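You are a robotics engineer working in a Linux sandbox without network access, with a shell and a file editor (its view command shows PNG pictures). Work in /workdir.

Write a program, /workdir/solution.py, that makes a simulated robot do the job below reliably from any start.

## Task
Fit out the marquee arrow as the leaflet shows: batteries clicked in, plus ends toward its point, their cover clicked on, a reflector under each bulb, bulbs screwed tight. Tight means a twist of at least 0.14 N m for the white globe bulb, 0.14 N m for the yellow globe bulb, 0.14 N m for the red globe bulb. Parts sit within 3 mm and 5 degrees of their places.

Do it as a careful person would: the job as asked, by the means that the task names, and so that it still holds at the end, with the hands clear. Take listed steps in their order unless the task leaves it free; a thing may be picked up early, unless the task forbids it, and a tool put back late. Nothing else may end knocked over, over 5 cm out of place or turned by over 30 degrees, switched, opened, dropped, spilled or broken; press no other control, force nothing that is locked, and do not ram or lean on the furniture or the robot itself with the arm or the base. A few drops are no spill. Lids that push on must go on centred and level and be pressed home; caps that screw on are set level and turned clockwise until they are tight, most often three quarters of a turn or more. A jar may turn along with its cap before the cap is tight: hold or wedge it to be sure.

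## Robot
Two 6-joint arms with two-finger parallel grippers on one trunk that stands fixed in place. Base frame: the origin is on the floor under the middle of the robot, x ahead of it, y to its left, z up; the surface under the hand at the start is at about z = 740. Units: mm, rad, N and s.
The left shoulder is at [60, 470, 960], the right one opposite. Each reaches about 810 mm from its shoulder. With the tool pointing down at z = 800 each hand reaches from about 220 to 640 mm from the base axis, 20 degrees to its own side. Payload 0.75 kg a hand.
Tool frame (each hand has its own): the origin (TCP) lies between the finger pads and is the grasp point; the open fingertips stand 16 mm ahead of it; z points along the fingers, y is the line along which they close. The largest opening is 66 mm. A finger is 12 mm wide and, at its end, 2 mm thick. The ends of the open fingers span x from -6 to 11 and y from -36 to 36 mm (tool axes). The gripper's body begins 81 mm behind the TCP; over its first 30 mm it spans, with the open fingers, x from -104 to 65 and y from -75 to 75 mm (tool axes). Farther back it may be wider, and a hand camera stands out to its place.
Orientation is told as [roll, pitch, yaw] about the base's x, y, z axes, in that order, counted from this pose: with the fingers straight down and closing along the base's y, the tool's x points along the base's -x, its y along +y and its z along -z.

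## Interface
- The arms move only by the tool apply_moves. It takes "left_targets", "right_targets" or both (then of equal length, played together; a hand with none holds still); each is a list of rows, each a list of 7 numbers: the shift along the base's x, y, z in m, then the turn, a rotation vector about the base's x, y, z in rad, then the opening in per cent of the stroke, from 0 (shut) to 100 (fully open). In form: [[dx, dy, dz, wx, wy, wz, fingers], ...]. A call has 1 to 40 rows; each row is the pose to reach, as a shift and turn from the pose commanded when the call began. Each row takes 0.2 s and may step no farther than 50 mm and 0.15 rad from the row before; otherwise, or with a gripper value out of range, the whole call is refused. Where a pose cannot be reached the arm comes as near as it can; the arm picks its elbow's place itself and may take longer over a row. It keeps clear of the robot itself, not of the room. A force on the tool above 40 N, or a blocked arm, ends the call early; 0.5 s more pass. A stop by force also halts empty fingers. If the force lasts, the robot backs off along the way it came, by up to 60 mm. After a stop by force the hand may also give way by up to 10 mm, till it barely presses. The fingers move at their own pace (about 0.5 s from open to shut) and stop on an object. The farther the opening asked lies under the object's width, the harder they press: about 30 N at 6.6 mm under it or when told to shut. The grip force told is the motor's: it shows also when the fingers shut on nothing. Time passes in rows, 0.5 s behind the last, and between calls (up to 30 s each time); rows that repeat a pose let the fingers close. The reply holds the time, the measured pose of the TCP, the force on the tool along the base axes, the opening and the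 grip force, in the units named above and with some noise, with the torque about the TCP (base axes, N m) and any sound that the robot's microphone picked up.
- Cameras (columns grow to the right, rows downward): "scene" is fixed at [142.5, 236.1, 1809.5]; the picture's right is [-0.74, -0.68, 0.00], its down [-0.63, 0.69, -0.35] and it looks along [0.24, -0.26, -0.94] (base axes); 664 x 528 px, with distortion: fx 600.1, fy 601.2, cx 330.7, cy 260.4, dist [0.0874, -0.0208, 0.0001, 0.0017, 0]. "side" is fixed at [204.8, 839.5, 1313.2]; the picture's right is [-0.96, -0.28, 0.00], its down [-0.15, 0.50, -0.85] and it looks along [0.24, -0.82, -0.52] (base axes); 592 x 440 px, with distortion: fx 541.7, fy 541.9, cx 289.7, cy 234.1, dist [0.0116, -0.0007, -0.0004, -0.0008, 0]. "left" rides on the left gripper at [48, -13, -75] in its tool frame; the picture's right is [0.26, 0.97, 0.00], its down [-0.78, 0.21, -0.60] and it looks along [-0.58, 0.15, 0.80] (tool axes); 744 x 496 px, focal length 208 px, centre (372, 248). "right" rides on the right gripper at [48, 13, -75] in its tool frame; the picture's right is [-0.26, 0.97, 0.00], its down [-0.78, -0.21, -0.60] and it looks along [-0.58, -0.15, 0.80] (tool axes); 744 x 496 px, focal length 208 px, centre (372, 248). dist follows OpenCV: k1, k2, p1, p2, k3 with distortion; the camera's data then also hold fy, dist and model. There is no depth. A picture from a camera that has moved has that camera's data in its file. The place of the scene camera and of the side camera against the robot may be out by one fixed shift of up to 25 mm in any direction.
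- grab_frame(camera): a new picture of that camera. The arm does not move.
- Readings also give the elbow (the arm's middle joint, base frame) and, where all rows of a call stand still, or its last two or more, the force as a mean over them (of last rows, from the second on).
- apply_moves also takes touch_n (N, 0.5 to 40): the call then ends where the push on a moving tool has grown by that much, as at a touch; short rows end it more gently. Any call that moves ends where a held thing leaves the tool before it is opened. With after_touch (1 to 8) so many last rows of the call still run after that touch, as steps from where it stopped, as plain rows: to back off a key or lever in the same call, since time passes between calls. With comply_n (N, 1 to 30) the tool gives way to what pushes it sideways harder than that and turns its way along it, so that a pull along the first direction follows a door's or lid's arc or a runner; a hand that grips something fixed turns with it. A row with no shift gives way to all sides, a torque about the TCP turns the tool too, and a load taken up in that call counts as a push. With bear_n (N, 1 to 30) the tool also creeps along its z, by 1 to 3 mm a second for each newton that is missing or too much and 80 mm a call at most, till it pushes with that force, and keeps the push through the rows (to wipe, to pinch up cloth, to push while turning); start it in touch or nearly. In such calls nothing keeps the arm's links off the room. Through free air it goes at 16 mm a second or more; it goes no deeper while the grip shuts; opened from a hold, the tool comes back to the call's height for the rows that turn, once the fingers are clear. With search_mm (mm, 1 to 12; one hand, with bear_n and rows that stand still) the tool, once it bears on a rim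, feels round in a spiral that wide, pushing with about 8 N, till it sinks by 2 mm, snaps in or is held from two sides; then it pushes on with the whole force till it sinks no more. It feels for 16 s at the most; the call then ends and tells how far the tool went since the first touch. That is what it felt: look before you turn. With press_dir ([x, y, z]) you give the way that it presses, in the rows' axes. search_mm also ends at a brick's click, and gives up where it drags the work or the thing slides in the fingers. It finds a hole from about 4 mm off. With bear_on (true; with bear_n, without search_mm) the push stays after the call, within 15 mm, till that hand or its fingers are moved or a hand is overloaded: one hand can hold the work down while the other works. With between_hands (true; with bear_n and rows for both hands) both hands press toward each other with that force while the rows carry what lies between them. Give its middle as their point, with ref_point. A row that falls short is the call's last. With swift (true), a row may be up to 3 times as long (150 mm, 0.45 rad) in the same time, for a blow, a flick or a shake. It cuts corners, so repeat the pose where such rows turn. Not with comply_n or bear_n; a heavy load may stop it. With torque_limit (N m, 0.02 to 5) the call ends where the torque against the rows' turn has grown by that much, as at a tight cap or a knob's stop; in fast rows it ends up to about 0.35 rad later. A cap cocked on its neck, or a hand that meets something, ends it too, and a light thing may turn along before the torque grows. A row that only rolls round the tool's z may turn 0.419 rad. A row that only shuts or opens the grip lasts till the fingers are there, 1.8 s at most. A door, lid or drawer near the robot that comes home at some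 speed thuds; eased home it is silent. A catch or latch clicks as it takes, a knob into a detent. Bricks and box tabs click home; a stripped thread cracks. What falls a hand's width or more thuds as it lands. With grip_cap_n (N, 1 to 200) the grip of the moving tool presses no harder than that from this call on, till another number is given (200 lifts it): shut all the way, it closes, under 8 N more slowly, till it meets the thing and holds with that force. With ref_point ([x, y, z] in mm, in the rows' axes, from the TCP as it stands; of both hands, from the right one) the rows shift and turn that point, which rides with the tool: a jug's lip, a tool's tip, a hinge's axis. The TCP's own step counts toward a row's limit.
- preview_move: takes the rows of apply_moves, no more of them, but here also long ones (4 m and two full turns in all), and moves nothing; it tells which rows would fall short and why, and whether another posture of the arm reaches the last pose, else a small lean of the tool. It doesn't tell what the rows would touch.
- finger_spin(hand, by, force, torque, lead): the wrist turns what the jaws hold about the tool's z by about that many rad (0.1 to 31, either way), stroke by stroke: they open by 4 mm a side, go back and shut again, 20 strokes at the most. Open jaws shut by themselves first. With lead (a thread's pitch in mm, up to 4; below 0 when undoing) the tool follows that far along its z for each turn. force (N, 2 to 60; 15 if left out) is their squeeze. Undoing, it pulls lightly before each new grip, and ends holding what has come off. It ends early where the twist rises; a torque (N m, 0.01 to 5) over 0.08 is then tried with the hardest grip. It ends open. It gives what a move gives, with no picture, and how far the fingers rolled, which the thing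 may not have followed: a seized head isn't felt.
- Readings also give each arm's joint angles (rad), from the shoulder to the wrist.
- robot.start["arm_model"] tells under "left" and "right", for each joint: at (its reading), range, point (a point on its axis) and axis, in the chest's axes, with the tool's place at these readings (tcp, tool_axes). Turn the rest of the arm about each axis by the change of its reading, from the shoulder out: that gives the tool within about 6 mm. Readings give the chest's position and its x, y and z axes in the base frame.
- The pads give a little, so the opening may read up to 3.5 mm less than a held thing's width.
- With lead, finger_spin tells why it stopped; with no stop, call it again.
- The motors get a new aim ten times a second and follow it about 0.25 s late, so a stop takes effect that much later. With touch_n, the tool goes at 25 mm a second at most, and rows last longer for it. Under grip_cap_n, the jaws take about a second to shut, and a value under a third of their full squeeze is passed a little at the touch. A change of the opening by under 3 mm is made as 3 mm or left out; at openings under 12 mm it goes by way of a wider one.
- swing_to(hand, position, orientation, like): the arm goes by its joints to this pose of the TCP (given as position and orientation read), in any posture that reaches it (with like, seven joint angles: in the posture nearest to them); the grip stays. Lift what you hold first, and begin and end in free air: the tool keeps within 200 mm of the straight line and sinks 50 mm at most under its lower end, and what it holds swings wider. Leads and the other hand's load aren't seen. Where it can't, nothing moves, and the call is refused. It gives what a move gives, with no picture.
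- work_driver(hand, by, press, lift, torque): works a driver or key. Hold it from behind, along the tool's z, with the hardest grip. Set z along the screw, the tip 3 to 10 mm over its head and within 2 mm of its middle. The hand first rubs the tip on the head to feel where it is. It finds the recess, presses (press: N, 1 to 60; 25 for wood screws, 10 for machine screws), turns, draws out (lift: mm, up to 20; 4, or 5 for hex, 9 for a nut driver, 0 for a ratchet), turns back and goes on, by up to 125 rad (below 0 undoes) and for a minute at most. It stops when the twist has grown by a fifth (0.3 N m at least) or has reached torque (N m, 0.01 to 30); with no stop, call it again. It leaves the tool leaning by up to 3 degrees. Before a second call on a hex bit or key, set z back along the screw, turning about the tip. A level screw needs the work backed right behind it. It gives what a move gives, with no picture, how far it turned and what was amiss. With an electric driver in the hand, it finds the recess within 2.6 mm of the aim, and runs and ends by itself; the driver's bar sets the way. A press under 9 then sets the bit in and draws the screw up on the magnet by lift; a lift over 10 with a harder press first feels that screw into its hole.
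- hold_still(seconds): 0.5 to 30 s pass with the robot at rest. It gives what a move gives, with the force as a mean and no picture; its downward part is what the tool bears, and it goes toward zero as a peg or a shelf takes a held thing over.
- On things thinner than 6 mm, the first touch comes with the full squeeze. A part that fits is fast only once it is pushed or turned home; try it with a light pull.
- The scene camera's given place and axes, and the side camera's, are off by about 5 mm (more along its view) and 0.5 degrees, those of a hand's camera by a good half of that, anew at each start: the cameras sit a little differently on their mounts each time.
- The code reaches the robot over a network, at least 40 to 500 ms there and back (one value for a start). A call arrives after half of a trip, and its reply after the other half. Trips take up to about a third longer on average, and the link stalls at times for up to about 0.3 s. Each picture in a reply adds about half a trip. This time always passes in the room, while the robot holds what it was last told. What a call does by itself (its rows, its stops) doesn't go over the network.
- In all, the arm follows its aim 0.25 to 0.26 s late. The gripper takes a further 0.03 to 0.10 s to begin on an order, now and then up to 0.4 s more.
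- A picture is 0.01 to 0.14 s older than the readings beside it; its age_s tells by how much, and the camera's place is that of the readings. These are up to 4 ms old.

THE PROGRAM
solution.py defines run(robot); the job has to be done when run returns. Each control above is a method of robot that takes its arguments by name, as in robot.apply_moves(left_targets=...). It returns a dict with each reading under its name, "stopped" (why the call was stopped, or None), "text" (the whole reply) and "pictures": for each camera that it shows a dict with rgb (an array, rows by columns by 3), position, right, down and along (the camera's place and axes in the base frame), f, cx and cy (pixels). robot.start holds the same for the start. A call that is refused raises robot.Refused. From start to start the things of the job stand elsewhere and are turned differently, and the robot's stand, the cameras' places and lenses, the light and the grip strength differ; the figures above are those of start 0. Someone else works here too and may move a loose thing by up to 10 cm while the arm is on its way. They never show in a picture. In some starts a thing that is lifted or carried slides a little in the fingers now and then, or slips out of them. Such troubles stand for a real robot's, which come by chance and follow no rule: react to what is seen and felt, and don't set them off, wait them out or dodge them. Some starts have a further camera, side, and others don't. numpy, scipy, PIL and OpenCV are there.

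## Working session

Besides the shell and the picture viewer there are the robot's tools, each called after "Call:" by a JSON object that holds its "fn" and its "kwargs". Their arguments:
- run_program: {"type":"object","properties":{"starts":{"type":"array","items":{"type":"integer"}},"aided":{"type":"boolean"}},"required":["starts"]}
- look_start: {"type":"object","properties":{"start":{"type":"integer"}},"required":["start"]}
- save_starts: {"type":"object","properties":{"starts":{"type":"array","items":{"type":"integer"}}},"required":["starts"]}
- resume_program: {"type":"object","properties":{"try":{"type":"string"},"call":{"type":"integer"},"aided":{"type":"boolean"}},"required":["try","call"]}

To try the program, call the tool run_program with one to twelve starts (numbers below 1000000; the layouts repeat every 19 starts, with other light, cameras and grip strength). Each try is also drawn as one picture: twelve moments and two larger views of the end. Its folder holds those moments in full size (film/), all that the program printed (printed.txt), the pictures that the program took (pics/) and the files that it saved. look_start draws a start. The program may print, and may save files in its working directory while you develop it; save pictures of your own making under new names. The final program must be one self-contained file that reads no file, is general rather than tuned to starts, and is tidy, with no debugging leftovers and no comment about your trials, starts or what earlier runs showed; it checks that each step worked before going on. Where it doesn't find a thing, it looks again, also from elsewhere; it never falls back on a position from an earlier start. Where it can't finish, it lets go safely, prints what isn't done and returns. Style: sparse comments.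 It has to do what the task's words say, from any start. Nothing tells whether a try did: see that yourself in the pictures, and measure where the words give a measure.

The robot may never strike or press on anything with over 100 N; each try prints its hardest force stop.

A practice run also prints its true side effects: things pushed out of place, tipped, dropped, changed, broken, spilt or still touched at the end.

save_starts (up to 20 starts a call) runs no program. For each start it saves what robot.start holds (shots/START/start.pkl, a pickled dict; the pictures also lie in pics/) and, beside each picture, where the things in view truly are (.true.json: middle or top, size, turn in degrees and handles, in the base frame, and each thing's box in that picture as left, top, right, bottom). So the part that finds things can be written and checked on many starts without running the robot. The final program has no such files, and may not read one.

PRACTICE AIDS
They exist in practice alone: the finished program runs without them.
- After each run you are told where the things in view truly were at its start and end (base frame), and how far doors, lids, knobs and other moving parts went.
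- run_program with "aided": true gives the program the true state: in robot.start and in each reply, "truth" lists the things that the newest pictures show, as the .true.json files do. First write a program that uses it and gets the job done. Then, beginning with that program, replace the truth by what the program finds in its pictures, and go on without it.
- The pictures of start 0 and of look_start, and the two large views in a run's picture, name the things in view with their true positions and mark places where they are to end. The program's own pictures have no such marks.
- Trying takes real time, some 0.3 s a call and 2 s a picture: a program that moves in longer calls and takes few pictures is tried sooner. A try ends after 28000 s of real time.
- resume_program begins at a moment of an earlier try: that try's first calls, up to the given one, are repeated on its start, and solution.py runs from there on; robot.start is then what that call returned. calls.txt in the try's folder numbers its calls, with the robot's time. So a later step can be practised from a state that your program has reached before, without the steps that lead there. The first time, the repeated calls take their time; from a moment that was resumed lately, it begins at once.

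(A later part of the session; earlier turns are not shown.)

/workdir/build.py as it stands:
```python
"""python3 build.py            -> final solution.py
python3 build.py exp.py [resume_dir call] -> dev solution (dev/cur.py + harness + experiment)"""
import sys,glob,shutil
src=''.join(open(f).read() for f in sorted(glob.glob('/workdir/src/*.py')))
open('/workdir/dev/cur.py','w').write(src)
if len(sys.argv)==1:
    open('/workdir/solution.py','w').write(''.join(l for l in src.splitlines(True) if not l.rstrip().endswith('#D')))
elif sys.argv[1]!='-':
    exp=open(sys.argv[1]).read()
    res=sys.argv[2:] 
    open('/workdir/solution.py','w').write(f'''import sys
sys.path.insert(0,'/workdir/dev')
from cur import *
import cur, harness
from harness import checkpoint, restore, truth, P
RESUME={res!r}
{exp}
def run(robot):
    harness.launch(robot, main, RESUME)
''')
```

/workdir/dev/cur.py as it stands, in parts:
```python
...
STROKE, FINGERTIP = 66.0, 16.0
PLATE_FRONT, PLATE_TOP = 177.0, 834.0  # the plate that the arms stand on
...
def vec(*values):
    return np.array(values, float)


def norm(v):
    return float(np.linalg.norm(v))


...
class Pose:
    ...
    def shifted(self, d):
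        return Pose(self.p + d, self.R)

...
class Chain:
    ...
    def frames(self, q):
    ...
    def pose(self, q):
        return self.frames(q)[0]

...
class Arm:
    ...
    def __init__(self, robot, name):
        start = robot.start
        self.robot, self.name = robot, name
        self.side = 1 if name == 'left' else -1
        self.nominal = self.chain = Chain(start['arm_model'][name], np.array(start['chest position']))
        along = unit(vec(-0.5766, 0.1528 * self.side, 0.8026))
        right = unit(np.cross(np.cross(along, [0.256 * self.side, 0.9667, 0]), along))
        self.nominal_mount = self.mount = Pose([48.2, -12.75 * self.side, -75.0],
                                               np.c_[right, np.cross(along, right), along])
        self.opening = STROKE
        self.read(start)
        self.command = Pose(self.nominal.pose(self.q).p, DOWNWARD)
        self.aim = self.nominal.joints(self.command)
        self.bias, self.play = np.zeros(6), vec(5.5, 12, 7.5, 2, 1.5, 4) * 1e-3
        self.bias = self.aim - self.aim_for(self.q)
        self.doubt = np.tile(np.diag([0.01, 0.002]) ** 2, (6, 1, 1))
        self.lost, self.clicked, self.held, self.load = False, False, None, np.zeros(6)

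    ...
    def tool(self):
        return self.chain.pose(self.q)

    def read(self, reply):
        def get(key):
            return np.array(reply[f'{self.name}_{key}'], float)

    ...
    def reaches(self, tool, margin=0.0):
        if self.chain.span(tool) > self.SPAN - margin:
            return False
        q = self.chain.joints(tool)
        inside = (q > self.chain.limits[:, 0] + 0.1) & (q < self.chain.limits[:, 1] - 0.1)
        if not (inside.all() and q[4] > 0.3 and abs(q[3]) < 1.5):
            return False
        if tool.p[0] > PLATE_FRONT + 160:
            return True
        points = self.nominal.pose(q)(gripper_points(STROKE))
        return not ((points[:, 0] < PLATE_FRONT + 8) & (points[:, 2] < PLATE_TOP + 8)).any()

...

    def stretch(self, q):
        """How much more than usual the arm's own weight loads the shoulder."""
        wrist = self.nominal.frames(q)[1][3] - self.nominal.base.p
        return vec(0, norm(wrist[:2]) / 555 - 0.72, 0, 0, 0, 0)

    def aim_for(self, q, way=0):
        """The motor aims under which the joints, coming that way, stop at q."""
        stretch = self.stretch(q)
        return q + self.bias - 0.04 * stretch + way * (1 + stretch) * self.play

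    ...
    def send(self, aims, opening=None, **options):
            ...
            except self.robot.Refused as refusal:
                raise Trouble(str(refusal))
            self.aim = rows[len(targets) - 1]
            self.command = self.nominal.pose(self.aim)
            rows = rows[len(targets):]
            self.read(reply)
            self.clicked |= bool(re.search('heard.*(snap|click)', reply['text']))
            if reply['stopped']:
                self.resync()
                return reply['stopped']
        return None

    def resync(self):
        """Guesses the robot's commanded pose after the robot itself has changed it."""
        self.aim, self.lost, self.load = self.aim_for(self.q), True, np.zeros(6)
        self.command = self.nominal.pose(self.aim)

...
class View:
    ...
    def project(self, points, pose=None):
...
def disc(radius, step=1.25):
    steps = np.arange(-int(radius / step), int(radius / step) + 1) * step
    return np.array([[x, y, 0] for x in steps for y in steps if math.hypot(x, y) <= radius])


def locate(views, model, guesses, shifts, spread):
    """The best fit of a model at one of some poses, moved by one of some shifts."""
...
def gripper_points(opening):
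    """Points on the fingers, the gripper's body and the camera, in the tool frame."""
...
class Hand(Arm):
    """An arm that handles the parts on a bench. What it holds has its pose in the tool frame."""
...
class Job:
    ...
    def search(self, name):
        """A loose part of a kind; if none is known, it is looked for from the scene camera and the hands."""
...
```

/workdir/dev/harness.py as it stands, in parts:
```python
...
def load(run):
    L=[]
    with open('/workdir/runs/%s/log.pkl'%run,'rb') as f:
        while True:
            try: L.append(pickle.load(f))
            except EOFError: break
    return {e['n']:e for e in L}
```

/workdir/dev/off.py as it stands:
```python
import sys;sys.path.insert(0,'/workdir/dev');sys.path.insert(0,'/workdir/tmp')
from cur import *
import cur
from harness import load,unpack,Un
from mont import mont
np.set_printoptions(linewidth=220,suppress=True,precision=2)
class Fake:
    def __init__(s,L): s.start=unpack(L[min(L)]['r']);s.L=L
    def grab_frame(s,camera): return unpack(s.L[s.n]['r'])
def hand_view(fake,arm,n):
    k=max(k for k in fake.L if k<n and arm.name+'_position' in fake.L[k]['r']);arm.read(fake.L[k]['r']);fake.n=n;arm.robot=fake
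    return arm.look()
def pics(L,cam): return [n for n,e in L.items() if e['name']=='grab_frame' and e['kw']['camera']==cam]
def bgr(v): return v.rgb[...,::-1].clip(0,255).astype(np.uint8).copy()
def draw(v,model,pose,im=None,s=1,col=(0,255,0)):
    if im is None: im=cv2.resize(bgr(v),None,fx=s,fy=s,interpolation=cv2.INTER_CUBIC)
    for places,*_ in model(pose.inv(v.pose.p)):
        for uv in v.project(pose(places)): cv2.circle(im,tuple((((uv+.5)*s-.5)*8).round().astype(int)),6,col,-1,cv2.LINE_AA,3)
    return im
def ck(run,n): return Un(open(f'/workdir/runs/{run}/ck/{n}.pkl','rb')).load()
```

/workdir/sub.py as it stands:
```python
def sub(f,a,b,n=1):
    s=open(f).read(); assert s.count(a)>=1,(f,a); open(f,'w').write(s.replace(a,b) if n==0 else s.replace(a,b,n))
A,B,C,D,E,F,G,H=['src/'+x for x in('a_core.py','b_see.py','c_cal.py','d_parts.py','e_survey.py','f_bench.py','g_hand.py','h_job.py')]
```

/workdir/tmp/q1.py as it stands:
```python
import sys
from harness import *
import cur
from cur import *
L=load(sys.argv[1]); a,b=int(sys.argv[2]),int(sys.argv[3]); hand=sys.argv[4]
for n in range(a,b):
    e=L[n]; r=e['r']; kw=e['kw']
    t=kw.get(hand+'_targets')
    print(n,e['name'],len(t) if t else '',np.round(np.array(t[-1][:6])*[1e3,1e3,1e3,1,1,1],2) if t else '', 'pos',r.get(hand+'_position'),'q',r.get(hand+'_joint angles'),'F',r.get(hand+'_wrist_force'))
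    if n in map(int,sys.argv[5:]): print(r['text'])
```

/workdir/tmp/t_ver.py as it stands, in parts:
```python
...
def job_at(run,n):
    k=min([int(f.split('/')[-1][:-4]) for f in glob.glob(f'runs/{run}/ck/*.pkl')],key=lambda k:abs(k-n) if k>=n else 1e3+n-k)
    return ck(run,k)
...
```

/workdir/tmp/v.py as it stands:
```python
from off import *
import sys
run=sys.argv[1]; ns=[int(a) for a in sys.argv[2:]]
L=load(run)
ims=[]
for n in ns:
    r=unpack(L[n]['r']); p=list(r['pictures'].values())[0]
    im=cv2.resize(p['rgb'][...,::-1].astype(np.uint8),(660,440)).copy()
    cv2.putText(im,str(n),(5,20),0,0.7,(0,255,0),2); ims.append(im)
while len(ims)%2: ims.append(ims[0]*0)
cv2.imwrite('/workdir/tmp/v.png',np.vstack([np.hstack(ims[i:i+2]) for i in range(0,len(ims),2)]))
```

```bash
cd /workdir; ls runs/*/log.pkl | wc -l; df -h . | tail -1; cat > tmp/q2.py <<'EOF'
import sys,glob,pickle,re
import numpy as np
for p in sorted(glob.glob('/workdir/runs/0[3-5]*/log.pkl')):
    out=[]
    with open(p,'rb') as f:
        while True:
            try: e=pickle.load(f)
            except Exception: break
            t=e['r'].get('text','')
            m=re.search(r'(left|right) hand out of reach.*',t)
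            if m:
                h=m.group(1)
                out.append((e['n'],len(e['kw'].get(h+'_targets') or []),m.group(0)[:5]+m.group(0)[m.group(0).index(':'):][:150]))
    if out:
        print(p.split('/')[3],len(out))
        for o in out[:5]: print('   ',o)
EOF
python3 tmp/q2.py | cut -c1-200 | tail -70
```

```text
166
/dev/vda        252G   32G   50G  40% /
038_start80 2
    (645, 3, 'right: row 3 (row 3: joint 2 at its end (1 is at the shoulder); short by 5.0 mm and 0.0 rad)')
    (837, 22, 'right: row 2 (row 2: joint 2 at its end (1 is at the shoulder); short by 9.0 mm and 0.0 rad)')
045_start114 1
    (807, 3, 'right: row 3 (row 3: joint 2 at its end (1 is at the shoulder); short by 8.0 mm and 0.0 rad)')
050_start166 9
    (426, 25, "right: row 24 (row 24: the arm would meet the robot's body; short by 4.0 mm and 0.017 rad)")
    (427, 4, "right: row 1 (row 1: the arm would meet the robot's body; short by 8.0 mm and 0.017 rad)")
    (428, 4, "right: row 1 (row 1: the arm would meet the robot's body; short by 7.0 mm and 0.017 rad)")
    (429, 4, "right: row 2 (row 2: the arm would meet the robot's body; short by 9.0 mm and 0.0 rad)")
    (430, 5, "right: row 2 (row 2: the arm would meet the robot's body; short by 9.0 mm and 0.017 rad)")
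```

```bash
cd /workdir; sed -n '/^def gripper_points/,/^class /p' src/f_bench.py | head -70
```

```text
def gripper_points(opening):
    """Points on the fingers, the gripper's body and the camera, in the tool frame."""
    points = []
    for back in (0, 3, 7, 12, 18, 25, 33, 42, 52, 65, 85):
        for x in np.linspace(max(-1.6 - 0.36 * back, -27), min(8 + 0.2 * back + 0.5 * max(0, back - 50), 27), 3):
            for y in (0.1 * back, min(2.4 + 0.426 * back, 28)):
                points += [[x, side * (opening / 2 + y), FINGERTIP - back] for side in (1, -1)]
    points += [[x, y, -81] for x in np.linspace(-104, 65, 12) for y in np.linspace(-75, 75, 11) if min(abs(x), abs(y)) < 46]
    points += [[x, y, -111] for x in (-108, 70) for y in np.linspace(-45, 45, 7)]
    return np.array(points + [[x, y, -68] for x in (40, 60) for y in (-28, -14, 0, 14, 28)])


def cells(points):
    """Columns and rows of points in the maps."""
    return ((np.asarray(points)[..., :2] - GRID[0, 0]) / PIXEL)[..., ::-1]


def stamp(heights, corners, top, filled=True):
    layer, polygon = np.zeros_like(heights), [np.int32(cells(corners) * 16)]
    if filled:
        cv2.fillPoly(layer, polygon, top, shift=4)
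    else:
        cv2.polylines(layer, polygon, True, top, 2, shift=4)
    np.maximum(heights, layer, out=heights)


def stamp_ball(heights, centre, radius):
    column, row = cells(centre).round().astype(int)
    window = slice(max(row - 12, 0), max(row + 13, 0)), slice(max(column - 12, 0), max(column + 13, 0))
    rise = radius ** 2 - ((GRID[window] - centre[:2]) ** 2).sum(-1)
    heights[window] = np.maximum(heights[window], (centre[2] + np.sqrt(np.abs(rise))) * (rise > 0))


def widened(heights, margin):
    size = 2 * round(margin / PIXEL) + 1
    return cv2.dilate(heights, cv2.getStructuringElement(cv2.MORPH_ELLIPSE, (size, size)))


def distances(mask):
    return np.minimum(cv2.distanceTransform(np.uint8(mask == 0), cv2.DIST_L2, 5), 999) * PIXEL


def headroom(heights, poses, points):
    """For each pose, how far the lowest of the points that ride on it is above what lies under it."""
    world = np.einsum('nij,kj->nki', [pose.R for pose in poses], points) + np.array([pose.p for pose in poses])[:, None]
    return (world[..., 2] - MARGIN * np.linalg.norm(points, axis=1) - sample(heights, cells(world).round())).min(1)


class Bench:
```

```bash
cd /workdir; cat > tmp/q3.py <<'EOF'
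import sys
from harness import *
import cur
from cur import *
L=load('050_start166')
class R: start=L[0]['r']
h=Hand(R,'right')
print(h.chain.limits.T, h.chain.lengths)
for n in (426,429,430,436):
    h.read(L[n]['r'])
    t=h.tool; pts=t(gripper_points(STROKE))
    d=np.maximum(pts[:,0]-PLATE_FRONT,pts[:,2]-PLATE_TOP); k=d.argmin()
    print(n,t.p,t.R[:,2],t.R[:,0],'nearest',pts[k],gripper_points(STROKE)[k],d[k],'wrist',h.chain.frames(h.q)[1][3])
for n in range(440,477):
    m=re.search(r'hand out of reach.*',L[n]['r'].get('text',''))
    if m: 
        h.read(L[n]['r']); print(n,m.group(0)[50:],h.tool.p,h.tool.R[:,2])
EOF
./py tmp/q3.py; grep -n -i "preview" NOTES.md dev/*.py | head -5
```

```text
[[-3.05 -1.82  0.03 -3.05 -1.83 -3.05]
 [ 3.05  1.22  3.11  3.05  2.2   3.05]] [305.81 299.96 199.74]
426 [ 336.5 -263.8  805.9] [ 0.57 -0.13 -0.81] [ 0.77 -0.28  0.58] nearest [ 177.2  -262.29  831.05] [-108.   45. -111.] 0.20393130970123252 wrist [ 223.21 -237.65  968.31]
429 [ 333.6 -267.2  804.4] [ 0.56 -0.15 -0.82] [ 0.78 -0.25  0.57] nearest [ 174.73 -266.54  832.13] [-108.   45. -111.] -1.8666925388745312 wrist [ 222.71 -237.84  967.92]
430 [ 328.1 -274.5  802.6] [ 0.53 -0.18 -0.83] [ 0.79 -0.23  0.56] nearest [ 174.4  -257.81  833.93] [-108.   30. -111.] -0.0717639385397888 wrist [ 221.4  -238.27  967.52]
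436 [ 357.7 -267.   796.5] [-0.05  0.08 -1.  ] [-0.62 -0.79 -0.03] nearest [ 282.11 -254.73  883.08] [ 34.27  75.   -81.  ] 105.1069328428951 wrist [ 368.65 -283.42  995.26]
463 n: row 23 (row 23: joint 2 at its end (1 is at the shoulder); short by 9.0 mm and 0.07 rad) [413.7 -91.8 815.4] [-0.36 -0.22 -0.91]
464 n: row 1 (row 1: joint 2 at its end (1 is at the shoulder); short by 9.0 mm and 0.087 rad) [414.5 -89.9 825.1] [-0.35 -0.22 -0.91]
465 n: row 2 (row 2: joint 2 at its end (1 is at the shoulder); short by 13.0 mm and 0.0 rad) [419.8 -80.  880. ] [-0.31 -0.15 -0.94]
469 n: row 5 (row 5: joint 2 at its end (1 is at the shoulder); short by 7.0 mm and 0.035 rad) [324.2 -89.1 780.8] [-0.23 -0.61 -0.76]
```

```bash
cd /workdir; cat > tmp/e25.py <<'EOF'
from sub import *
sub(A, "if tool.p[0] > PLATE_FRONT + 160:", "if tool.p[0] > PLATE_FRONT + 185:")
sub(A, """        self.bias, self.play = np.zeros(6), vec(5.5, 12, 7.5, 2, 1.5, 4) * 1e-3
        self.bias = self.aim - self.aim_for(self.q)
        self.doubt = np.tile(np.diag([0.01, 0.002]) ** 2, (6, 1, 1))
""", """        self.first_bias = self.aim - self.q + 0.04 * self.stretch(self.q)
        self.forget()
""")
sub(A, """    def stretch(self, q):
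""", """    def forget(self):
        \"\"\"Starts afresh on learning the joints' sag and friction.\"\"\"
        self.bias, self.play = self.first_bias.copy(), vec(5.5, 12, 7.5, 2, 1.5, 4) * 1e-3
        self.doubt = np.tile(np.diag([0.01, 0.002]) ** 2, (6, 1, 1))

    def stretch(self, q):
""")
sub(A, """                return reply['stopped']
        return None
""", """                return reply['stopped']
            if 'out of reach' in reply['text']:
                self.resync()
                return 'the arm cannot get there' if norm(self.tool.p - self.nominal.pose(last).p) > 25 else None
        return None
""")
sub(A, """> 30:
                self.resync()
""", """> 30:
                self.forget()
                self.resync()
""")
EOF
python3 -c "import sys; sys.path.insert(0,'/workdir'); exec(open('tmp/e25.py').read())"; python3 build.py -; grep -l "held thing left" runs/0[3-5]*/trace.txt | wc -l; python3 - <<'EOF'
import glob,re,collections
c=collections.Counter()
for p in sorted(glob.glob('/workdir/runs/0[3-5]*/trace.txt')):
    step=None
    for l in open(p):
        m=re.search(r"checkpoint \('([a-z ]+)'",l)
        if m: step=m.group(1)
        if 'stopped:' in l and 'held thing left' in l: c[step]+=1
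print(c, len(glob.glob('/workdir/runs/0[3-5]*/trace.txt')))
EOF
grep -l "t1[0-9][0-9]" runs/0[3-5]*/trace.txt; W=170 ./trc 050_start154 100 | head -26; ./py tmp/q1.py 038_start80 836 840 right | cut -c1-200
```

```text
19
Counter({'reflector': 7, 'cover': 4, 'battery': 4, 'white bulb': 4, 'red': 2, 'red bulb': 2}) 114
runs/031_start42/trace.txt
runs/031_start44/trace.txt
runs/031_start48/trace.txt
runs/031_start53/trace.txt
runs/031_start55/trace.txt
runs/032_start48/trace.txt
runs/032_start63/trace.txt
runs/032_start67/trace.txt
runs/032_start72/trace.txt
runs/038_start77/trace.txt
runs/038_start78/trace.txt
runs/038_start80/trace.txt
runs/038_start82/trace.txt
runs/039_start78/trace.txt
runs/040_start77/trace.txt
runs/041_start86/trace.txt
runs/041_start91/trace.txt
runs/041_start93/trace.txt
runs/043_start101/trace.txt
runs/043_start105/trace.txt
runs/043_start99/trace.txt
runs/045_start110/trace.txt
runs/045_start112/trace.txt
runs/045_start114/trace.txt
runs/045_start118/trace.txt
runs/045_start120/trace.txt
runs/046_start124/trace.txt
runs/046_start129/trace.txt
runs/046_start131/trace.txt
runs/048_start137/trace.txt
runs/048_start139/trace.txt
runs/048_start143/trace.txt
runs/050_start154/trace.txt
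runs/050_start156/trace.txt
runs/050_start158/trace.txt
runs/050_start162/trace.txt
[337] listed white bulb [452. -393. 784.] 1 TRUE [447, -393, 775] y91 t0
[337] listed yellow bulb [450. -313. 784.] 0.978 TRUE [446, -313, 775] y91 t0
[337] listed yellow bulb [543. -424. 784.] 0.923 TRUE [538, -425, 775] y91 t0
[337] listed reflector [488. 306. 744.] 0.825 TRUE [487, 308, 752] y-151 t0
[337] listed red bulb [541. -352. 784.] 0.819 TRUE [537, -351, 775] y91 t0
[340] arrow [-0.05 -0.13 -0.01 0.57 0.44 3.23] 0.851 143
[340] seated reflector 3 [1.26 -0.13 -4.16 -10.94 41.43 -0.04] 0.556 40 TRUE [347, 45, 753] y-124 t180
[342] arrow [-0.19 0.05 0.01 0.88 -0.46 0.28] 0.802 203
[342] seated reflector 3 [1.47 -0.8 -4.48 5.77 22.26 -0.01] 0.625 45 TRUE [347, 45, 753] y-124 t180
[344] arrow [0.08 -0.25 -0.16 0.54 -1.25 -1.4] 0.966 285
[344] seated reflector 3 [1.43 -1.14 -5.48 16.38 16.3 -0.37] 0.597 43 TRUE [347, 45, 753] y-124 t180
[344] TROUBLE the reflector is not in its seat
[344] checkpoint trouble
[347] scene arrow [373.33 -23.57 2.61] 0.83 False had [373.18 -23.88 2.61] TRUE [372, -21, 752] y149 t0
[347] trays [0.06 -0.01 -0.] [0.03 -0.02 -0.]
[347] listed white bulb [572. -280. 763.] 1 TRUE [572, -274, 773] y-58 t0
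[347] listed white bulb [452. -393. 784.] 1 TRUE [447, -393, 775] y91 t0
[347] listed yellow bulb [450. -314. 784.] 0.979 TRUE [446, -313, 775] y91 t0
[347] listed yellow bulb [543. -424. 784.] 0.951 TRUE [538, -425, 775] y91 t0
[347] listed reflector [488. 306. 744.] 0.831 TRUE [487, 308, 752] y-151 t0
[347] listed red bulb [541. -350. 784.] 0.816 TRUE [537, -351, 775] y91 t0
[347] listed reflector [347. 44. 740.] 0.809 TRUE [347, 45, 753] y-124 t180
[349] inspect reflector [348.59 41.74 741.31] [0.02 -0. 1.] from [1.93 -1.89 1.32] 0.722 39 TRUE [347, 45, 753] y-124 t180
[349] TROUBLE the reflector is in its seat already
[349] checkpoint trouble
[352] scene arrow [373.32 -23.55 2.61] 0.84 False had [373.33 -23.57 2.61] TRUE [372, -21, 752] y149 t0
836 apply_moves 3 [ 4.59  7.38 58.93  0.02 -0.01  0.01] pos [372.4, 21.0, 816.8] q [0.993, 1.136, 0.0, 0.489, 0.031, 1.59, -0.572] F [-0.2, -0.2, -4.2]
837 apply_moves 22 [-125.74 -570.59  137.21   -0.      0.06   -1.7 ] pos [379.9, 33.1, 864.5] q [0.993, 1.171, 0.0, 0.257, 0.033, 1.714, -0.572] F [-1.5, -1.4, 1.3]
838 apply_moves 2 [-5.61 -8.47 48.29  0.03 -0.02 -0.  ] pos [372.3, 21.4, 891.4] q [0.993, 1.007, 0.0, 0.492, 0.033, 1.655, -0.574] F [-0.5, -0.2, -2.9]
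839 apply_moves 21 [-129.   -575.76   48.28   -0.02    0.15   -1.69] pos [241.1, -547.4, 963.3] q [-0.456, -0.421, 0.0, 2.32, 0.052, 1.34, -0.353] F [-2.8, 1.9, -3.9]
```

```bash
cd /workdir; cat src/d_parts.py | sed -n 1,154p
```

```text
# --------------------------------------------------------------- the parts
# Frames: battery, z to its plus end from its middle; bulb, z away from its base from the
# globe's middle; reflector and cover, z up from the foot, the cover's x along its handle.

GLOBE, BULB_LENGTH = 20.0, 38.0
GLOBE_BALL = np.array([[0, 0, 0, GLOBE]])
ROUND = np.linspace(0, 2 * math.pi, 36, endpoint=False)
SWINGS = (0, 0.12, -0.12, 0.25, -0.25, 0.4, -0.4)


def flanks(eye, radius, low, high, count, feature):
    """The two straight outlines of a cylinder along z, and the angles that face the eye."""
    facing, half = heading(eye), math.acos(min(1, radius / max(norm(eye[:2]), 1e-6)))
    radials = [rot_z(facing + side * half)[:, 0] for side in (1, -1)]
    lines = [segment(radius * r + low * UP, radius * r + high * UP, r, count, feature) for r in radials]
    return lines, facing + half * np.linspace(-0.75, 0.75, 7)


def battery_model(eye):
    green, facing = flanks(eye, 6.8, -22, 6, 10, 'green')
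    white, _ = flanks(eye, 6.9, 11, 21, 4, 'any')
    ends = [arc(z * UP, 6.9, facing, feature, 0, up)
            for z, feature, up in ((8.2, 'green', 1), (-25, 'green', -1), (23.5, 'any', 1))]
    return merged(green + white + ends)


def reflector_model(eye):
    hole = arc(3 * UP, 10, ROUND[::2], 'sheen', -1)
    at_rim = hole[0] + (eye - hole[0]) * 13 / max(eye[2] - 3, 1)
    seen = np.linalg.norm(at_rim[:, :2], axis=1) < 21.5
    return [arc(16 * UP, 24.1, ROUND, 'metal'), (*(column[seen] for column in hole[:3]), hole[3])]


def seated_reflector_model(eye):
    """Round its socket, a reflector mirrors it and looks dark within its rim."""
    return [arc(16 * UP, 24.1, ROUND, 'sheen'), arc(16 * UP, 22.4, ROUND, 'dark')]


def cover_model(eye):
    parts = []
    for s in (1, -1):
        z = 0 if s * eye[0] > 32.5 else 8.4
        parts += [segment([32.5 * s, -25, z], [32.5 * s, 25, z], [s, 0, 0], 14, 'dark'),
                  segment([-28, 28.3 * s, 8.4], [28, 28.3 * s, 8.4], [0, s, 0], 14, 'any')]
        if s * eye[0] > 23:
            parts.append(segment([15 * s, -4, 19.6], [15 * s, 4, 19.6], [s, 0, 0], 4, 'bright'))
        if s * eye[1] > 13:
            parts.append(segment([-13, 5.1 * s, 19.6], [13, 5.1 * s, 19.6], [0, s, 0], 8, 'bright'))
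    return merged(parts)


def globe_model(eye):
    d = norm(eye)
    radius = GLOBE * math.sqrt(max(0.01, 1 - (GLOBE / d) ** 2))
    places, tangents, outward, feature = arc(UP * GLOBE ** 2 / d, radius, ROUND, 'any')
    R = turn_onto(UP, eye).T
    return [(places @ R, tangents @ R, outward @ R, feature)]


def bulb_model(eye):
    (places, tangents, outward, _), = globe_model(eye)
    bare = -outward[:, 2] < 0.8 * norm(unit(eye)[:2]) + 1.5 * max(0, unit(eye)[2] - 0.75)
    neck, facing = flanks(eye, 8.9, -19.5, -24, 4, 'any')
    base, _ = flanks(eye, 5.8, -26.5, -34, 5, 'any')
    stem = merged(neck + base + [arc(-24.7 * UP, 8.9, facing, 'any', 0, -1)])[0]
    return merged([(places[bare], tangents[bare], outward[bare], 'any'), visible(stem, eye, GLOBE_BALL)])


def disc(radius, step=1.25):
    steps = np.arange(-int(radius / step), int(radius / step) + 1) * step
    return np.array([[x, y, 0] for x in steps for y in steps if math.hypot(x, y) <= radius])


def locate(views, model, guesses, shifts, spread):
    """The best fit of a model at one of some poses, moved by one of some shifts."""
    candidates = []
    for pose in guesses:
        scores = 0
        for view in views:
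            for places, tangents, outward, feature in model(pose.inv(view.pose.p)):
                scores += view.edginess(pose(places) + shifts[:, None], tangents @ pose.R.T, outward @ pose.R.T, feature).sum(1)
        candidates += [(scores[k], pose.shifted(shifts[k])) for k in np.argsort(-scores)[:2]]
    candidates.sort(key=lambda c: -c[0])
    fits = [Fit(views, model, pose, spread, (5, 3, 2, 2)) for _, pose in candidates[:4]]
    return max(fits, key=lambda fit: fit.count)


def clearer(fit, other):
    """The first fit, unless the other is clearly better."""
    return other if other.count > 1.15 * fit.count + 2 else fit


def all_directions(count):
    k = np.arange(count) + 0.5
    z = 1 - 2 * k / count
    return np.c_[np.sqrt(1 - z * z)[:, None] * np.c_[np.cos(2.39996 * k), np.sin(2.39996 * k)], z]


AXES = all_directions(4000)


def axis_scores(views, centre, axes=AXES):
    """How well each direction from a bulb's base to its globe explains the pictures; 0 if the base is hidden."""
    axes = axes[:, None]
    outline = np.array([(depth, side * radius) for side in (1, -1) for depth, radius in
                        ((20, 8.9), (22, 8.9), (24, 8.9), (27, 5.8), (29.5, 5.8), (32, 5.8), (34, 5.8))])
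    neck = np.array([(depth, side) for depth in (19, 21.5, 24) for side in (-6, -2, 2, 6)])
    base = np.array([(depth, side) for depth in (28, 31, 34, 37) for side in (-3, 0, 3)])
    scores = np.zeros(len(axes))
    for view in views:
        eye = view.pose.p - centre
        ring = centre + 0.7 * globe_model(eye)[0][0]
        if not view.sees(ring).any():
            continue
        own = np.median(sample(view.rgb, view.project(ring[view.sees(ring)])), 0) + 8
        sideways = unit(np.cross(axes, eye))

        def at(spots):
            points = sideways * spots[:, 1:] - axes * spots[:, :1]
            beside = np.linalg.norm(np.cross(unit(points - eye), eye), axis=-1) > GLOBE + 0.7
            seen = view.sees(centre + points) & in_sight(points, eye, GLOBE_BALL)
            return centre + points, seen & beside, seen & ~beside

        def alike(points):
            colours = sample(view.rgb, view.project(points)) + 8
            hue = np.linalg.norm(unit(colours) - unit(own), axis=-1)
            shade = np.minimum(np.log(colours.sum(-1) / own.sum()), 0)
            return np.exp(-(hue / 0.12) ** 2 - (shade / 0.4) ** 2)

        points, beside, before = at(outline)
        scores += ((view.edginess(points, axes, sideways, 'any') - 0.3) * (beside | before)).sum(1)
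        points, beside, _ = at(neck)
        scores += ((alike(points) - 0.5) * beside).sum(1)
        points, beside, before = at(base)
        ribs = np.abs(view.edginess(points, sideways, axes, 'bright'))
        scores += ((0.5 - alike(points)) * before + (ribs - 0.25) * (beside | before)).sum(1)
    return scores


def along_base(views, fit, spread):
    """A bulb's fit, turned anew if its base shows elsewhere than the fit has it."""
    def base_score(fit):
        return axis_scores(views, fit.pose.p, fit.pose.R.T[2:])[0]

    centre, sight = fit.pose.p, unit(views[0].pose.p - fit.pose.p)
    swung = locate(views, bulb_model, [fit.pose.turned(rot(turn * sight), centre) for turn in SWINGS], disc(2), spread)
    if base_score(swung) > 5:
        fit = clearer(fit, swung)
    if base_score(fit) > -3:
        return fit
    axis = AXES[np.argmax(axis_scores(views, centre) + 4 * AXES @ fit.pose.R[:, 2])]
    return Fit(views, bulb_model, Pose(centre, turn_onto(UP, axis)), spread, (5, 3, 2, 2))
```

```bash
cd /workdir; W=170 ./trc 050_start154 135 | head -36 | grep -v "listed .* bulb\|trays"; cat tmp/crop.py; ./py tmp/v.py 050_start154 349 340 344 347
```

```text
[304] seated reflector 1 [0.43 -0.83 -0.36 1.52 2.65 -0.04] 0.681 49 TRUE [370, -21, 753] y-162 t0
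[304] checkpoint ('reflector', 2)
[306] inspect reflector [513.57 368.01 743.95] [0.01 -0. 1.] from [-1.05 1.26 -0.09] 1 54 TRUE [514, 369, 752] y90 t0
[306] grasp [516.09 367.09 767.93] slant 0.00732 axis in hand [-0. 0. -1.] True 48 62
[310] near [0.24 -0.01 -0.32] 1 54
[311] settled [0.73 0.28 0.91]
[312] gripped 46.7 10.5 [1.83 0.09 0.49]
[314] held [3.95 -0.09 24.48] [-0. 0.01 -1.] moved [-0.39 0.8 0.01 3.52 -2.84 -0.17] 0.978 44
[316] held [4.05 -0.14 24.27] [-0.01 0.01 -1.] moved [0.1 -0.05 -0.21 3.43 8.36 -0.03] 0.911 41
[316] arrow [0.23 0.06 -0.18 0.97 -0.05 -0.17] 0.825 208
[318] held [4.15 -0.16 24.08] [-0.01 0. -1.] moved [0.1 -0.02 -0.19 -6.92 -1.34 0.07] 0.886 39
[318] arrow [0.27 -0.05 -0.11 1.02 -0.34 -0.16] 0.838 201
[322] peck 0 [0.91 -0.22 11.7] [-2.3 5.5 1.9]
[323] set [-0.03 0.67 0.25] [0.1 -1.4 2.8]
[327] arrow [-0.32 0.15 -0.05 1.08 -0.38 -0.2] 0.786 228
[327] seated reflector 2 [0.46 -0.6 -0.24 2.16 4.3 0.01] 0.903 65 TRUE [301, -32, 753] y99 t0
[327] checkpoint ('reflector', 3)
[329] inspect reflector [560.85 272.72 768.11] [0.57 0.11 0.82] from [2.09 -16.49 24.08] 0.143 6 TRUE [487, 308, 752] y-151 t0
[329] TROUBLE the reflector is not where it was seen
[329] checkpoint trouble
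[332] scene arrow [373.35 -23.55 2.61] 0.822 False had [373.23 -23.53 2.61] TRUE [372, -21, 752] y149 t0
[332] listed reflector [488. 306. 744.] 0.834 TRUE [487, 308, 752] y-151 t0
[332] listed reflector [345. 44. 740.] 0.773 TRUE [347, 45, 753] y-124 t180
[334] inspect reflector [347.49 44.28 740.62] [-0. -0.01 1.] from [2.77 0.18 0.62] 0.704 38 TRUE [347, 45, 753] y-124 t180
[334] TROUBLE the reflector is in its seat already
[334] checkpoint trouble
[337] scene arrow [373.34 -23.55 2.61] 0.846 False had [373.35 -23.55 2.61] TRUE [372, -21, 752] y149 t0
from t_ver import *
import re,sys
run=sys.argv[1];L=load(run);F=Fake(L);tr=open(f'runs/{run}/trace.txt').read().split('\n');ims=[]
for n in map(int,sys.argv[2:]):
    J=job_at(run,n);h=J.hands[L[n]['kw']['camera']=='right'];v=hand_view(F,h,n);S=2.2;model=None;p=h.tool.p
    for l in tr:
        m=re.match(r'\[%d\] (held|globe|inspect \w+) \[([^\]]*)\] (?:\[([^\]]*)\])?'%n,l)
        if m:
            p=np.array(m.group(2).split(),float);z=unit(np.array(m.group(3).split(),float)) if m.group(3) else UP
            pose=Pose(p,framed(z,vec(1,.1,0)));pose=h.tool*pose if m.group(1)=='held' else pose;p=pose.p
            model=globe_model if m.group(1)=='globe' else reflector_model if h.width>43 else battery_model if h.width<20 else bulb_model
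            break
    im=draw(v,model,pose,s=S) if model else cv2.resize(bgr(v),None,fx=S,fy=S)
    x,y=(v.project(p)*S).astype(int);r=200
    im=cv2.copyMakeBorder(im,r,r,r,r,0)[y:y+2*r,x:x+2*r].copy()
    cv2.putText(im,str(n),(3,15),0,0.5,(0,255,255),1);ims.append(im)
while len(ims)%3: ims.append(ims[0]*0)
cv2.imwrite('tmp/v.png',np.vstack([np.hstack(ims[i:i+3]) for i in range(0,len(ims),3)]))
```

View /workdir/tmp/v.png

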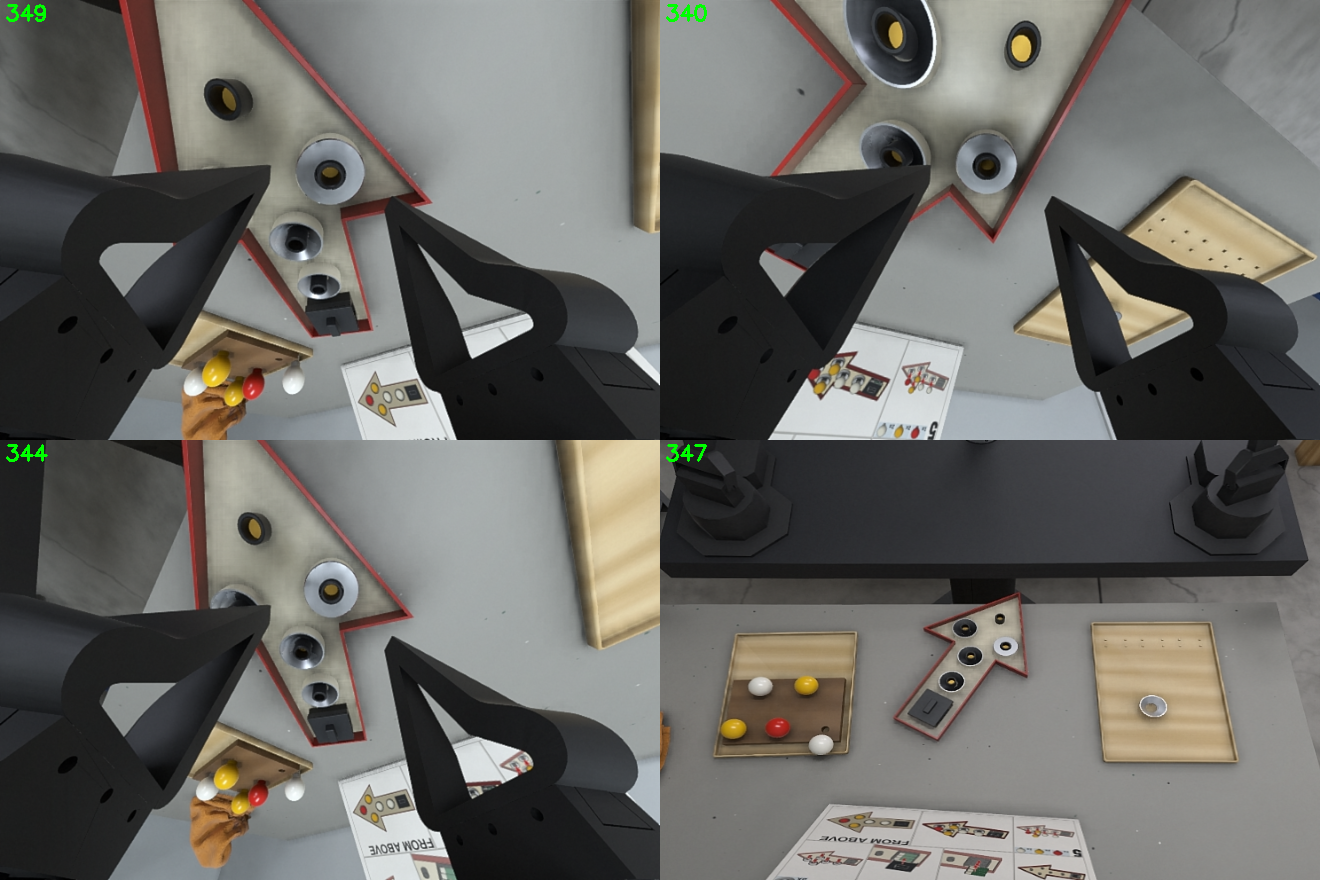

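```bash
cd /workdir; W=190 ./trc 050_start154 400 | grep -n -i "reflector\|TROUBLE" | grep -v "^.*listed reflector \[[45]" | head -24 | cut -c1-170
```

```text
173:[197] checkpoint ('reflector', 0)
174:[200] inspect reflector [418.53 403.78 744.07] [0. -0.01 1.] from [-1.23 1.37 0.03] 0.944 51 TRUE [419, 406, 752] y90 t0
189:[229] seated reflector 0 [-0.2 1.2 -0.24 -0.5 0.99 0.02] 0.958 69 TRUE [433, -50, 753] y108 t0
190:[229] checkpoint ('reflector', 1)
191:[231] inspect reflector [418.71 325.85 744.18] [0.01 -0. 1.] from [-1.27 1.24 0.13] 1 54 TRUE [419, 328, 752] y90 t0
198:[240] TROUBLE stopped in row 12 (left hand): the held thing left the tool; the commanded pose is now the measured one
199:[240] checkpoint trouble
210:[243] listed reflector [377. 72. 740.] 0.467 TRUE [382, 72, 763] y63 t29
211:[245] inspect reflector [419.13 247.71 744.03] [0. -0. 1.] from [-1.28 0.69 -0.01] 0.963 52 TRUE [419, 250, 752] y90 t0
218:[254] TROUBLE stopped in row 10 (left hand): the held thing left the tool; the commanded pose is now the measured one
219:[254] checkpoint trouble
230:[257] listed reflector [377. 66. 740.] 0.457 TRUE [379, 69, 763] y70 t29
231:[259] inspect reflector [405.52 114.77 739.81] [0. -0.01 1.] from [-1.55 0.3 -0.22] 0.87 47 TRUE [405, 117, 748] y0 t0
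238:[268] TROUBLE stopped in row 8 (left hand): the held thing left the tool; the commanded pose is now the measured one
239:[268] checkpoint trouble
251:[276] listed reflector [778. 122. 740.] 0.407 TRUE [558, 291, 752] y-156 t0
252:[278] inspect reflector [420.4 110.2 739.79] [0. -0.01 1.] from [-1.61 0.21 -0.22] 0.944 51 TRUE [420, 112, 748] y-178 t0
266:[304] seated reflector 1 [0.43 -0.83 -0.36 1.52 2.65 -0.04] 0.681 49 TRUE [370, -21, 753] y-162 t0
267:[304] checkpoint ('reflector', 2)
268:[306] inspect reflector [513.57 368.01 743.95] [0.01 -0. 1.] from [-1.05 1.26 -0.09] 1 54 TRUE [514, 369, 752] y90 t0
281:[327] seated reflector 2 [0.46 -0.6 -0.24 2.16 4.3 0.01] 0.903 65 TRUE [301, -32, 753] y99 t0
282:[327] checkpoint ('reflector', 3)
283:[329] inspect reflector [560.85 272.72 768.11] [0.57 0.11 0.82] from [2.09 -16.49 24.08] 0.143 6 TRUE [487, 308, 752] y-151 t0
284:[329] TROUBLE the reflector is not where it was seen
```

```bash
cd /workdir; cat > tmp/q4.py <<'EOF'
from t_ver import *
run='050_start154';L=load(run);F=Fake(L)
ims=[]
def flipped_model(eye):
    return [arc(16 * UP, 24.1, ROUND, 'metal'), arc(0 * UP, 10, ROUND[::2], 'sheen', -1)]
for n in (334,349,364,259,278,306):
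    J=job_at(run,n);h=J.hands[0];v=hand_view(F,h,n)
    p={259:(405.5,114.8,740),278:(420.4,110,740),306:(513.6,368,744)}.get(n,(348,43,745))
    up=locate([v],reflector_model,[Pose(p).shifted(z*UP) for z in (0,5,-5)],disc(12),[4,4,3,.03,.03,.08])
    fl=locate([v],flipped_model,[Pose(p,rot([np.pi,0,0])).shifted((16+z)*UP) for z in (0,5,-5)],disc(12),[4,4,3,.03,.03,.08])
    print(n,'up',up.pose.p,round(up.score,2),up.count,'flip',fl.pose.p,fl.pose.R[:,2],round(fl.score,2),fl.count)
    if n in (334,349,259):
        S=5;im=draw(v,flipped_model,fl.pose,s=S);x,y=(v.project(fl.pose.p)*S).astype(int);r=220
        ims.append(cv2.copyMakeBorder(im,r,r,r,r,0)[y:y+2*r,x:x+2*r].copy())
cv2.imwrite('tmp/v.png',np.hstack(ims))
T=[t for t in (L[334]['r']['truth']['things'] if isinstance(L[334]['r']['truth'],dict) else L[334]['r']['truth']) if 'silver' in t['name']]
print(T[0])
EOF
./py tmp/q4.py
```

```text
334 up [347.42  44.2  741.12] 0.74 40 flip [348.5   41.85 768.84] [-0.01  0.01 -1.  ] 0.39 21
349 up [348.59  41.73 741.3 ] 0.72 39 flip [349.1   41.68 771.47] [ 0.02 -0.01 -1.  ] 0.69 37
364 up [349.35  41.5  740.16] 0.67 36 flip [349.15  41.71 771.62] [ 0.02 -0.01 -1.  ] 0.65 35
259 up [405.53 114.78 739.81] 0.87 47 flip [406.63 112.14 764.71] [ 0.02 -0.02 -1.  ] 0.44 24
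278 up [420.4  110.2  739.79] 0.94 51 flip [419.87 111.29 746.39] [-0.    0.01 -1.  ] 0.37 20
306 up [513.58 368.   743.94] 1.0 54 flip [512.45 368.16 750.82] [-0.01 -0.   -1.  ] 0.37 20
{'name': 'silver reflector', 'centre': [430.0, -55.0, 753.0], 'size': [48.0, 48.0, 16.0], 'yaw': 109.0, 'tilt': 0, 'foot_top_z': [745.0, 761.0]}
```

View /workdir/tmp/v.png

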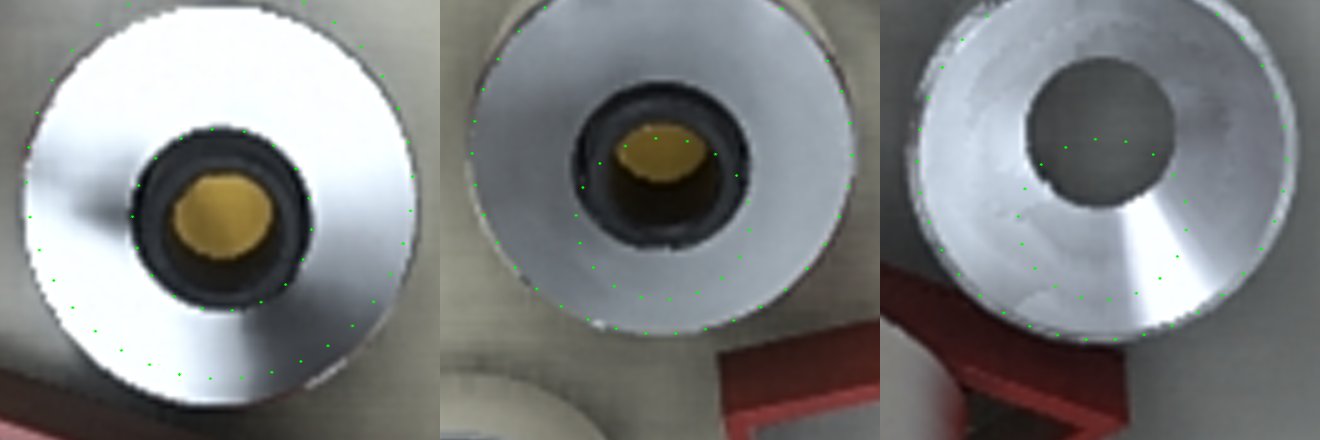

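```bash
cd /workdir; sed -n '/^class View/,/^def find_arrow/p' src/b_see.py | head -190
```

```text
class View:
    """One picture with its camera."""

    def __init__(self, picture):
        self.rgb = picture['rgb'].astype(np.float32)
        self.focal = vec(picture['f'], picture.get('fy', picture['f']))
        self.centre = vec(picture['cx'] - 0.5, picture['cy'])
        self.dist = picture.get('dist')
        u, _, v = np.linalg.svd(np.c_[picture['right'], picture['down'], picture['along']])
        self.pose = Pose(picture['position'], u @ v)
        self.arm = None

    def project(self, points, pose=None):
        pose = pose or self.pose
        local = (np.asarray(points, float) - pose.p) @ pose.R
        xy = local[..., :2] / np.maximum(local[..., 2:], 1.0)
        if self.dist is not None:
            k1, k2, p1, p2, k3 = self.dist
            x, y = xy[..., 0], xy[..., 1]
            r = np.minimum(x * x + y * y, 2)
            g = 1 + r * (k1 + r * (k2 + r * k3))
            xy = np.stack([x * g + 2 * p1 * x * y + p2 * (r + 2 * x * x),
                           y * g + 2 * p2 * x * y + p1 * (r + 2 * y * y)], -1)
        return np.clip(xy * self.focal + self.centre, -9999, 9999)

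    @cached_property
    def hidden(self):
        """Pixels at the picture's border or behind the fingers."""
        mask = np.ones(self.rgb.shape[:2], np.uint8)
        mask[3:-3, 3:-3] = 0
        if self.arm:
            mask[465:] = 1
            for side in (1, -1):
                for hull in FINGER_HULLS:
                    points = (np.array(hull) + [0, self.width / 2, 0]) * [1, side, 1]
                    uv = self.project(points, self.arm.mount).round().astype(np.int32)
                    cv2.fillConvexPoly(mask, cv2.convexHull(uv), 1)
        return cv2.dilate(mask, np.ones((5, 5), np.uint8))

    def within(self, frame):
        """The same picture, with its camera given in another frame."""
        view = copy.copy(self)
        view.pose = frame.inv * self.pose
        return view

    def past(self, part):
        """The same picture, with what a part in the hand covers hidden."""
        view = copy.copy(self)
        view.hidden = self.hidden.copy()
        uv = self.project(part.surface, self.arm.mount)
        cv2.fillConvexPoly(view.hidden, cv2.convexHull(uv.round().astype(np.int32)), 1)
        return view

    def sees(self, points):
        return sample(self.hidden, self.project(points)) == 0

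    @cached_property
    def gradients(self):
        smooth = cv2.GaussianBlur(self.rgb, (0, 0), 1.1)
        return [cv2.Sobel(smooth, -1, *order, ksize=1) for order in ((1, 0), (0, 1))]

    def edginess(self, points, tangents, outward, feature):
        """How much each point lies on such an edge, from -1 to 1; 0 where it is hidden."""
        uv = self.project(points)
        normals = unit(self.project(points + 0.1 * tangents) - uv)[..., ::-1] * [1, -1]
        normals *= np.sign(((self.project(points + 0.1 * outward) - uv) * normals).sum(-1, keepdims=True))
        across, down = (sample(gradient, uv) for gradient in self.gradients)
        fall = strength(-across * normals[..., :1] - down * normals[..., 1:], feature)
        slant = strength(across * normals[..., 1:] - down * normals[..., :1], feature)
        return np.tanh((fall - np.abs(slant)) / 16) * (sample(self.hidden, uv) == 0)


# ------------------------------------------------------------ edge fitting

def segment(a, b, outward, count, feature):
    """Edge points: (places, tangents, outward directions, the feature that is higher inside)."""
    a, b = np.asarray(a, float), np.asarray(b, float)
    places = a + np.linspace(0, 1, count)[:, None] * (b - a)
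    return places, np.tile(unit(b - a), (count, 1)), np.tile(outward, (count, 1)).astype(float), feature


def arc(centre, radius, angles, feature, outward=1.0, upward=0.0):
    radial = np.c_[np.cos(angles), np.sin(angles), np.zeros(len(angles))]
    return centre + radius * radial, np.cross(UP, radial), outward * radial + upward * UP, feature


def search_edges(view, feature, uv, normals, reach):
    """The strongest falling step of a feature along each normal: offset and strength."""
    steps = np.arange(-reach - 1, reach + 1.01, 0.5)
    along = normals[:, ::-1] * [1, -1]
    line = uv[:, None] + steps[:, None] * normals[:, None]
    profile = sum(sample(view.rgb, line + k * along[:, None]) for k in (-1, 0, 1)) / 3
    slope = strength(cv2.GaussianBlur(profile[:, :-2] - profile[:, 2:], (5, 1), 1.0), feature)
    steps, a, b, c = steps[2:-2], slope[:, :-2], slope[:, 1:-1], slope[:, 2:]
    crests, offsets = b * ((b >= a) & (b >= c)), steps + 0.25 * (a - c) / np.minimum(a - 2 * b + c, -1e-6)
    chosen = np.arange(len(uv)), np.argmax(crests * (1 - 0.5 * (steps / reach) ** 2), 1)
    return np.clip(offsets[chosen], -reach, reach), crests[chosen]


class Fit:
    """A model's pose from its edges in some pictures, held near a prior pose by spread."""

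    def __init__(self, views, model, prior, spread, reaches=(8, 5, 3, 2), start=None, masked=True):
        self.pose, self.score, self.count, self.info = start or prior, 0.0, 0, np.zeros((6, 6))
        spread = np.asarray(spread, float)
        self.stiffness = np.linalg.inv(spread) if spread.ndim == 2 else np.diag(1 / spread ** 2)
        for reach in reaches:
            edges = [self.measure(view, model, reach, masked) for view in views]
            self.total = sum(total for _, total in edges)
            found = [(view, points) for view, (points, _) in zip(views, edges) if len(points)]
            if sum(len(points) for _, points in found) < 6:
                self.score, self.count = 0.0, 0
                return
            for scale in (reach / 2, reach / 4, max(reach / 6, 0.35)):
                misfit = self.step(found, prior, scale)
            self.count = int((np.abs(misfit) < 0.8).sum())
            self.score = self.count / self.total

    def measure(self, view, model, reach, masked):
        """Rows of model place, picture place and picture normal; and how many were looked for."""
        found, total = [np.zeros((0, 7))], 0
        for places, tangents, outward, feature in model(self.pose.inv(view.pose.p)):
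            world = self.pose(places)
            uv = view.project(world)
            along = unit(view.project(self.pose(places + 0.1 * tangents)) - uv)
            normals = along[:, ::-1] * [1, -1]
            normals *= np.sign(((view.project(self.pose(places + 0.1 * outward)) - uv) * normals).sum(1))[:, None]
            seen = view.sees(world) if masked else ((uv > 4) & (uv < vec(*view.rgb.shape[1::-1]) - 5)).all(1)
            if not seen.any():
                continue
            total += int(seen.sum())
            places, uv, normals = places[seen], uv[seen], normals[seen]
            offset, steepness = search_edges(view, feature, uv, normals, reach)
            targets = uv + offset[:, None] * normals
            good = steepness > 4
            if masked:
                good &= sample(view.hidden, targets) == 0
            found.append(np.c_[places, targets, normals][good])
        return np.vstack(found), total

    def step(self, found, prior, scale):
        misfit, J = [], []
        for view, points in found:
            world, targets, normals = self.pose(points[:, :3]), points[:, 3:5], points[:, 5:]
            uv = view.project(world)
            slopes = np.stack([((view.project(world + 0.01 * e) - uv) * normals).sum(1) for e in np.eye(3)], 1) / 0.01
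            misfit.append(((uv - targets) * normals).sum(1))
            J.append(np.c_[slopes, np.cross(world - self.pose.p, slopes)])
        misfit, J = np.concatenate(misfit), np.vstack(J)
        weights = 1 / (1 + (misfit / scale) ** 2) ** 2 / max(0.6, scale) ** 2
        self.info = J.T @ (weights[:, None] * J)
        pull = J.T @ (weights * misfit) + self.stiffness @ self.pose.minus(prior)
        change = -np.linalg.solve(self.info + self.stiffness, pull)
        self.pose = self.pose.nudged(change)
        return misfit + J @ change

    @property
    def doubt(self):
        return np.sqrt(np.diag(np.linalg.inv(self.info + self.stiffness)))


def finger_model(width):
    outward = [[-1, 0, 0], [1, 1, 0], [0, 0, 1], [-1, 0, 0], [1, 1, 0]]
    edges = []
    for side in (vec(1, 1, 1), vec(1, -1, 1)):
        for ends, out, count in zip(FINGER_EDGES + [0, width / 2, 0], outward, (14, 12, 4, 6, 4)):
            edges.append(segment(*(ends * side), side * out, count, 'dark'))
    return lambda eye: edges


# --------------------------------------------------------------- the arrow

OUTLINE = np.array([[-190, -46.9], [15.2, -46.9], [15.2, -114.75], [190, 0],
                    [15.2, 114.75], [15.2, 46.9], [-190, 46.9]])
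ARROW_FOOT, WALL, WALL_TOP, FLOOR = TABLE + 2, 2.7, 19.9, 3.3
SOCKETS = np.array([[-67.9, 0, 0], [2.15, 0, 0], [56.2, 44.95, 0], [56.2, -44.95, 0], [112.2, 0, 0]])
BULBS = ('white bulb', 'white bulb', 'yellow bulb', 'yellow bulb', 'red bulb')
SOCKET_RADIUS, SOCKET_TOP = 9.35, 21.8
HOLDER = vec(-138, 0, 0)
SLOT_PITCH = 18.2


def walls():
    for a, b in zip(OUTLINE, np.roll(OUTLINE, -1, 0)):
        along = unit(np.r_[b - a, 0])
        yield np.r_[a, 0], np.r_[b, 0], along, np.cross(along, UP)


def tube_edges(eye, foot, radius, height, feature, count=9):
    """Outline of an upright cylinder."""
```

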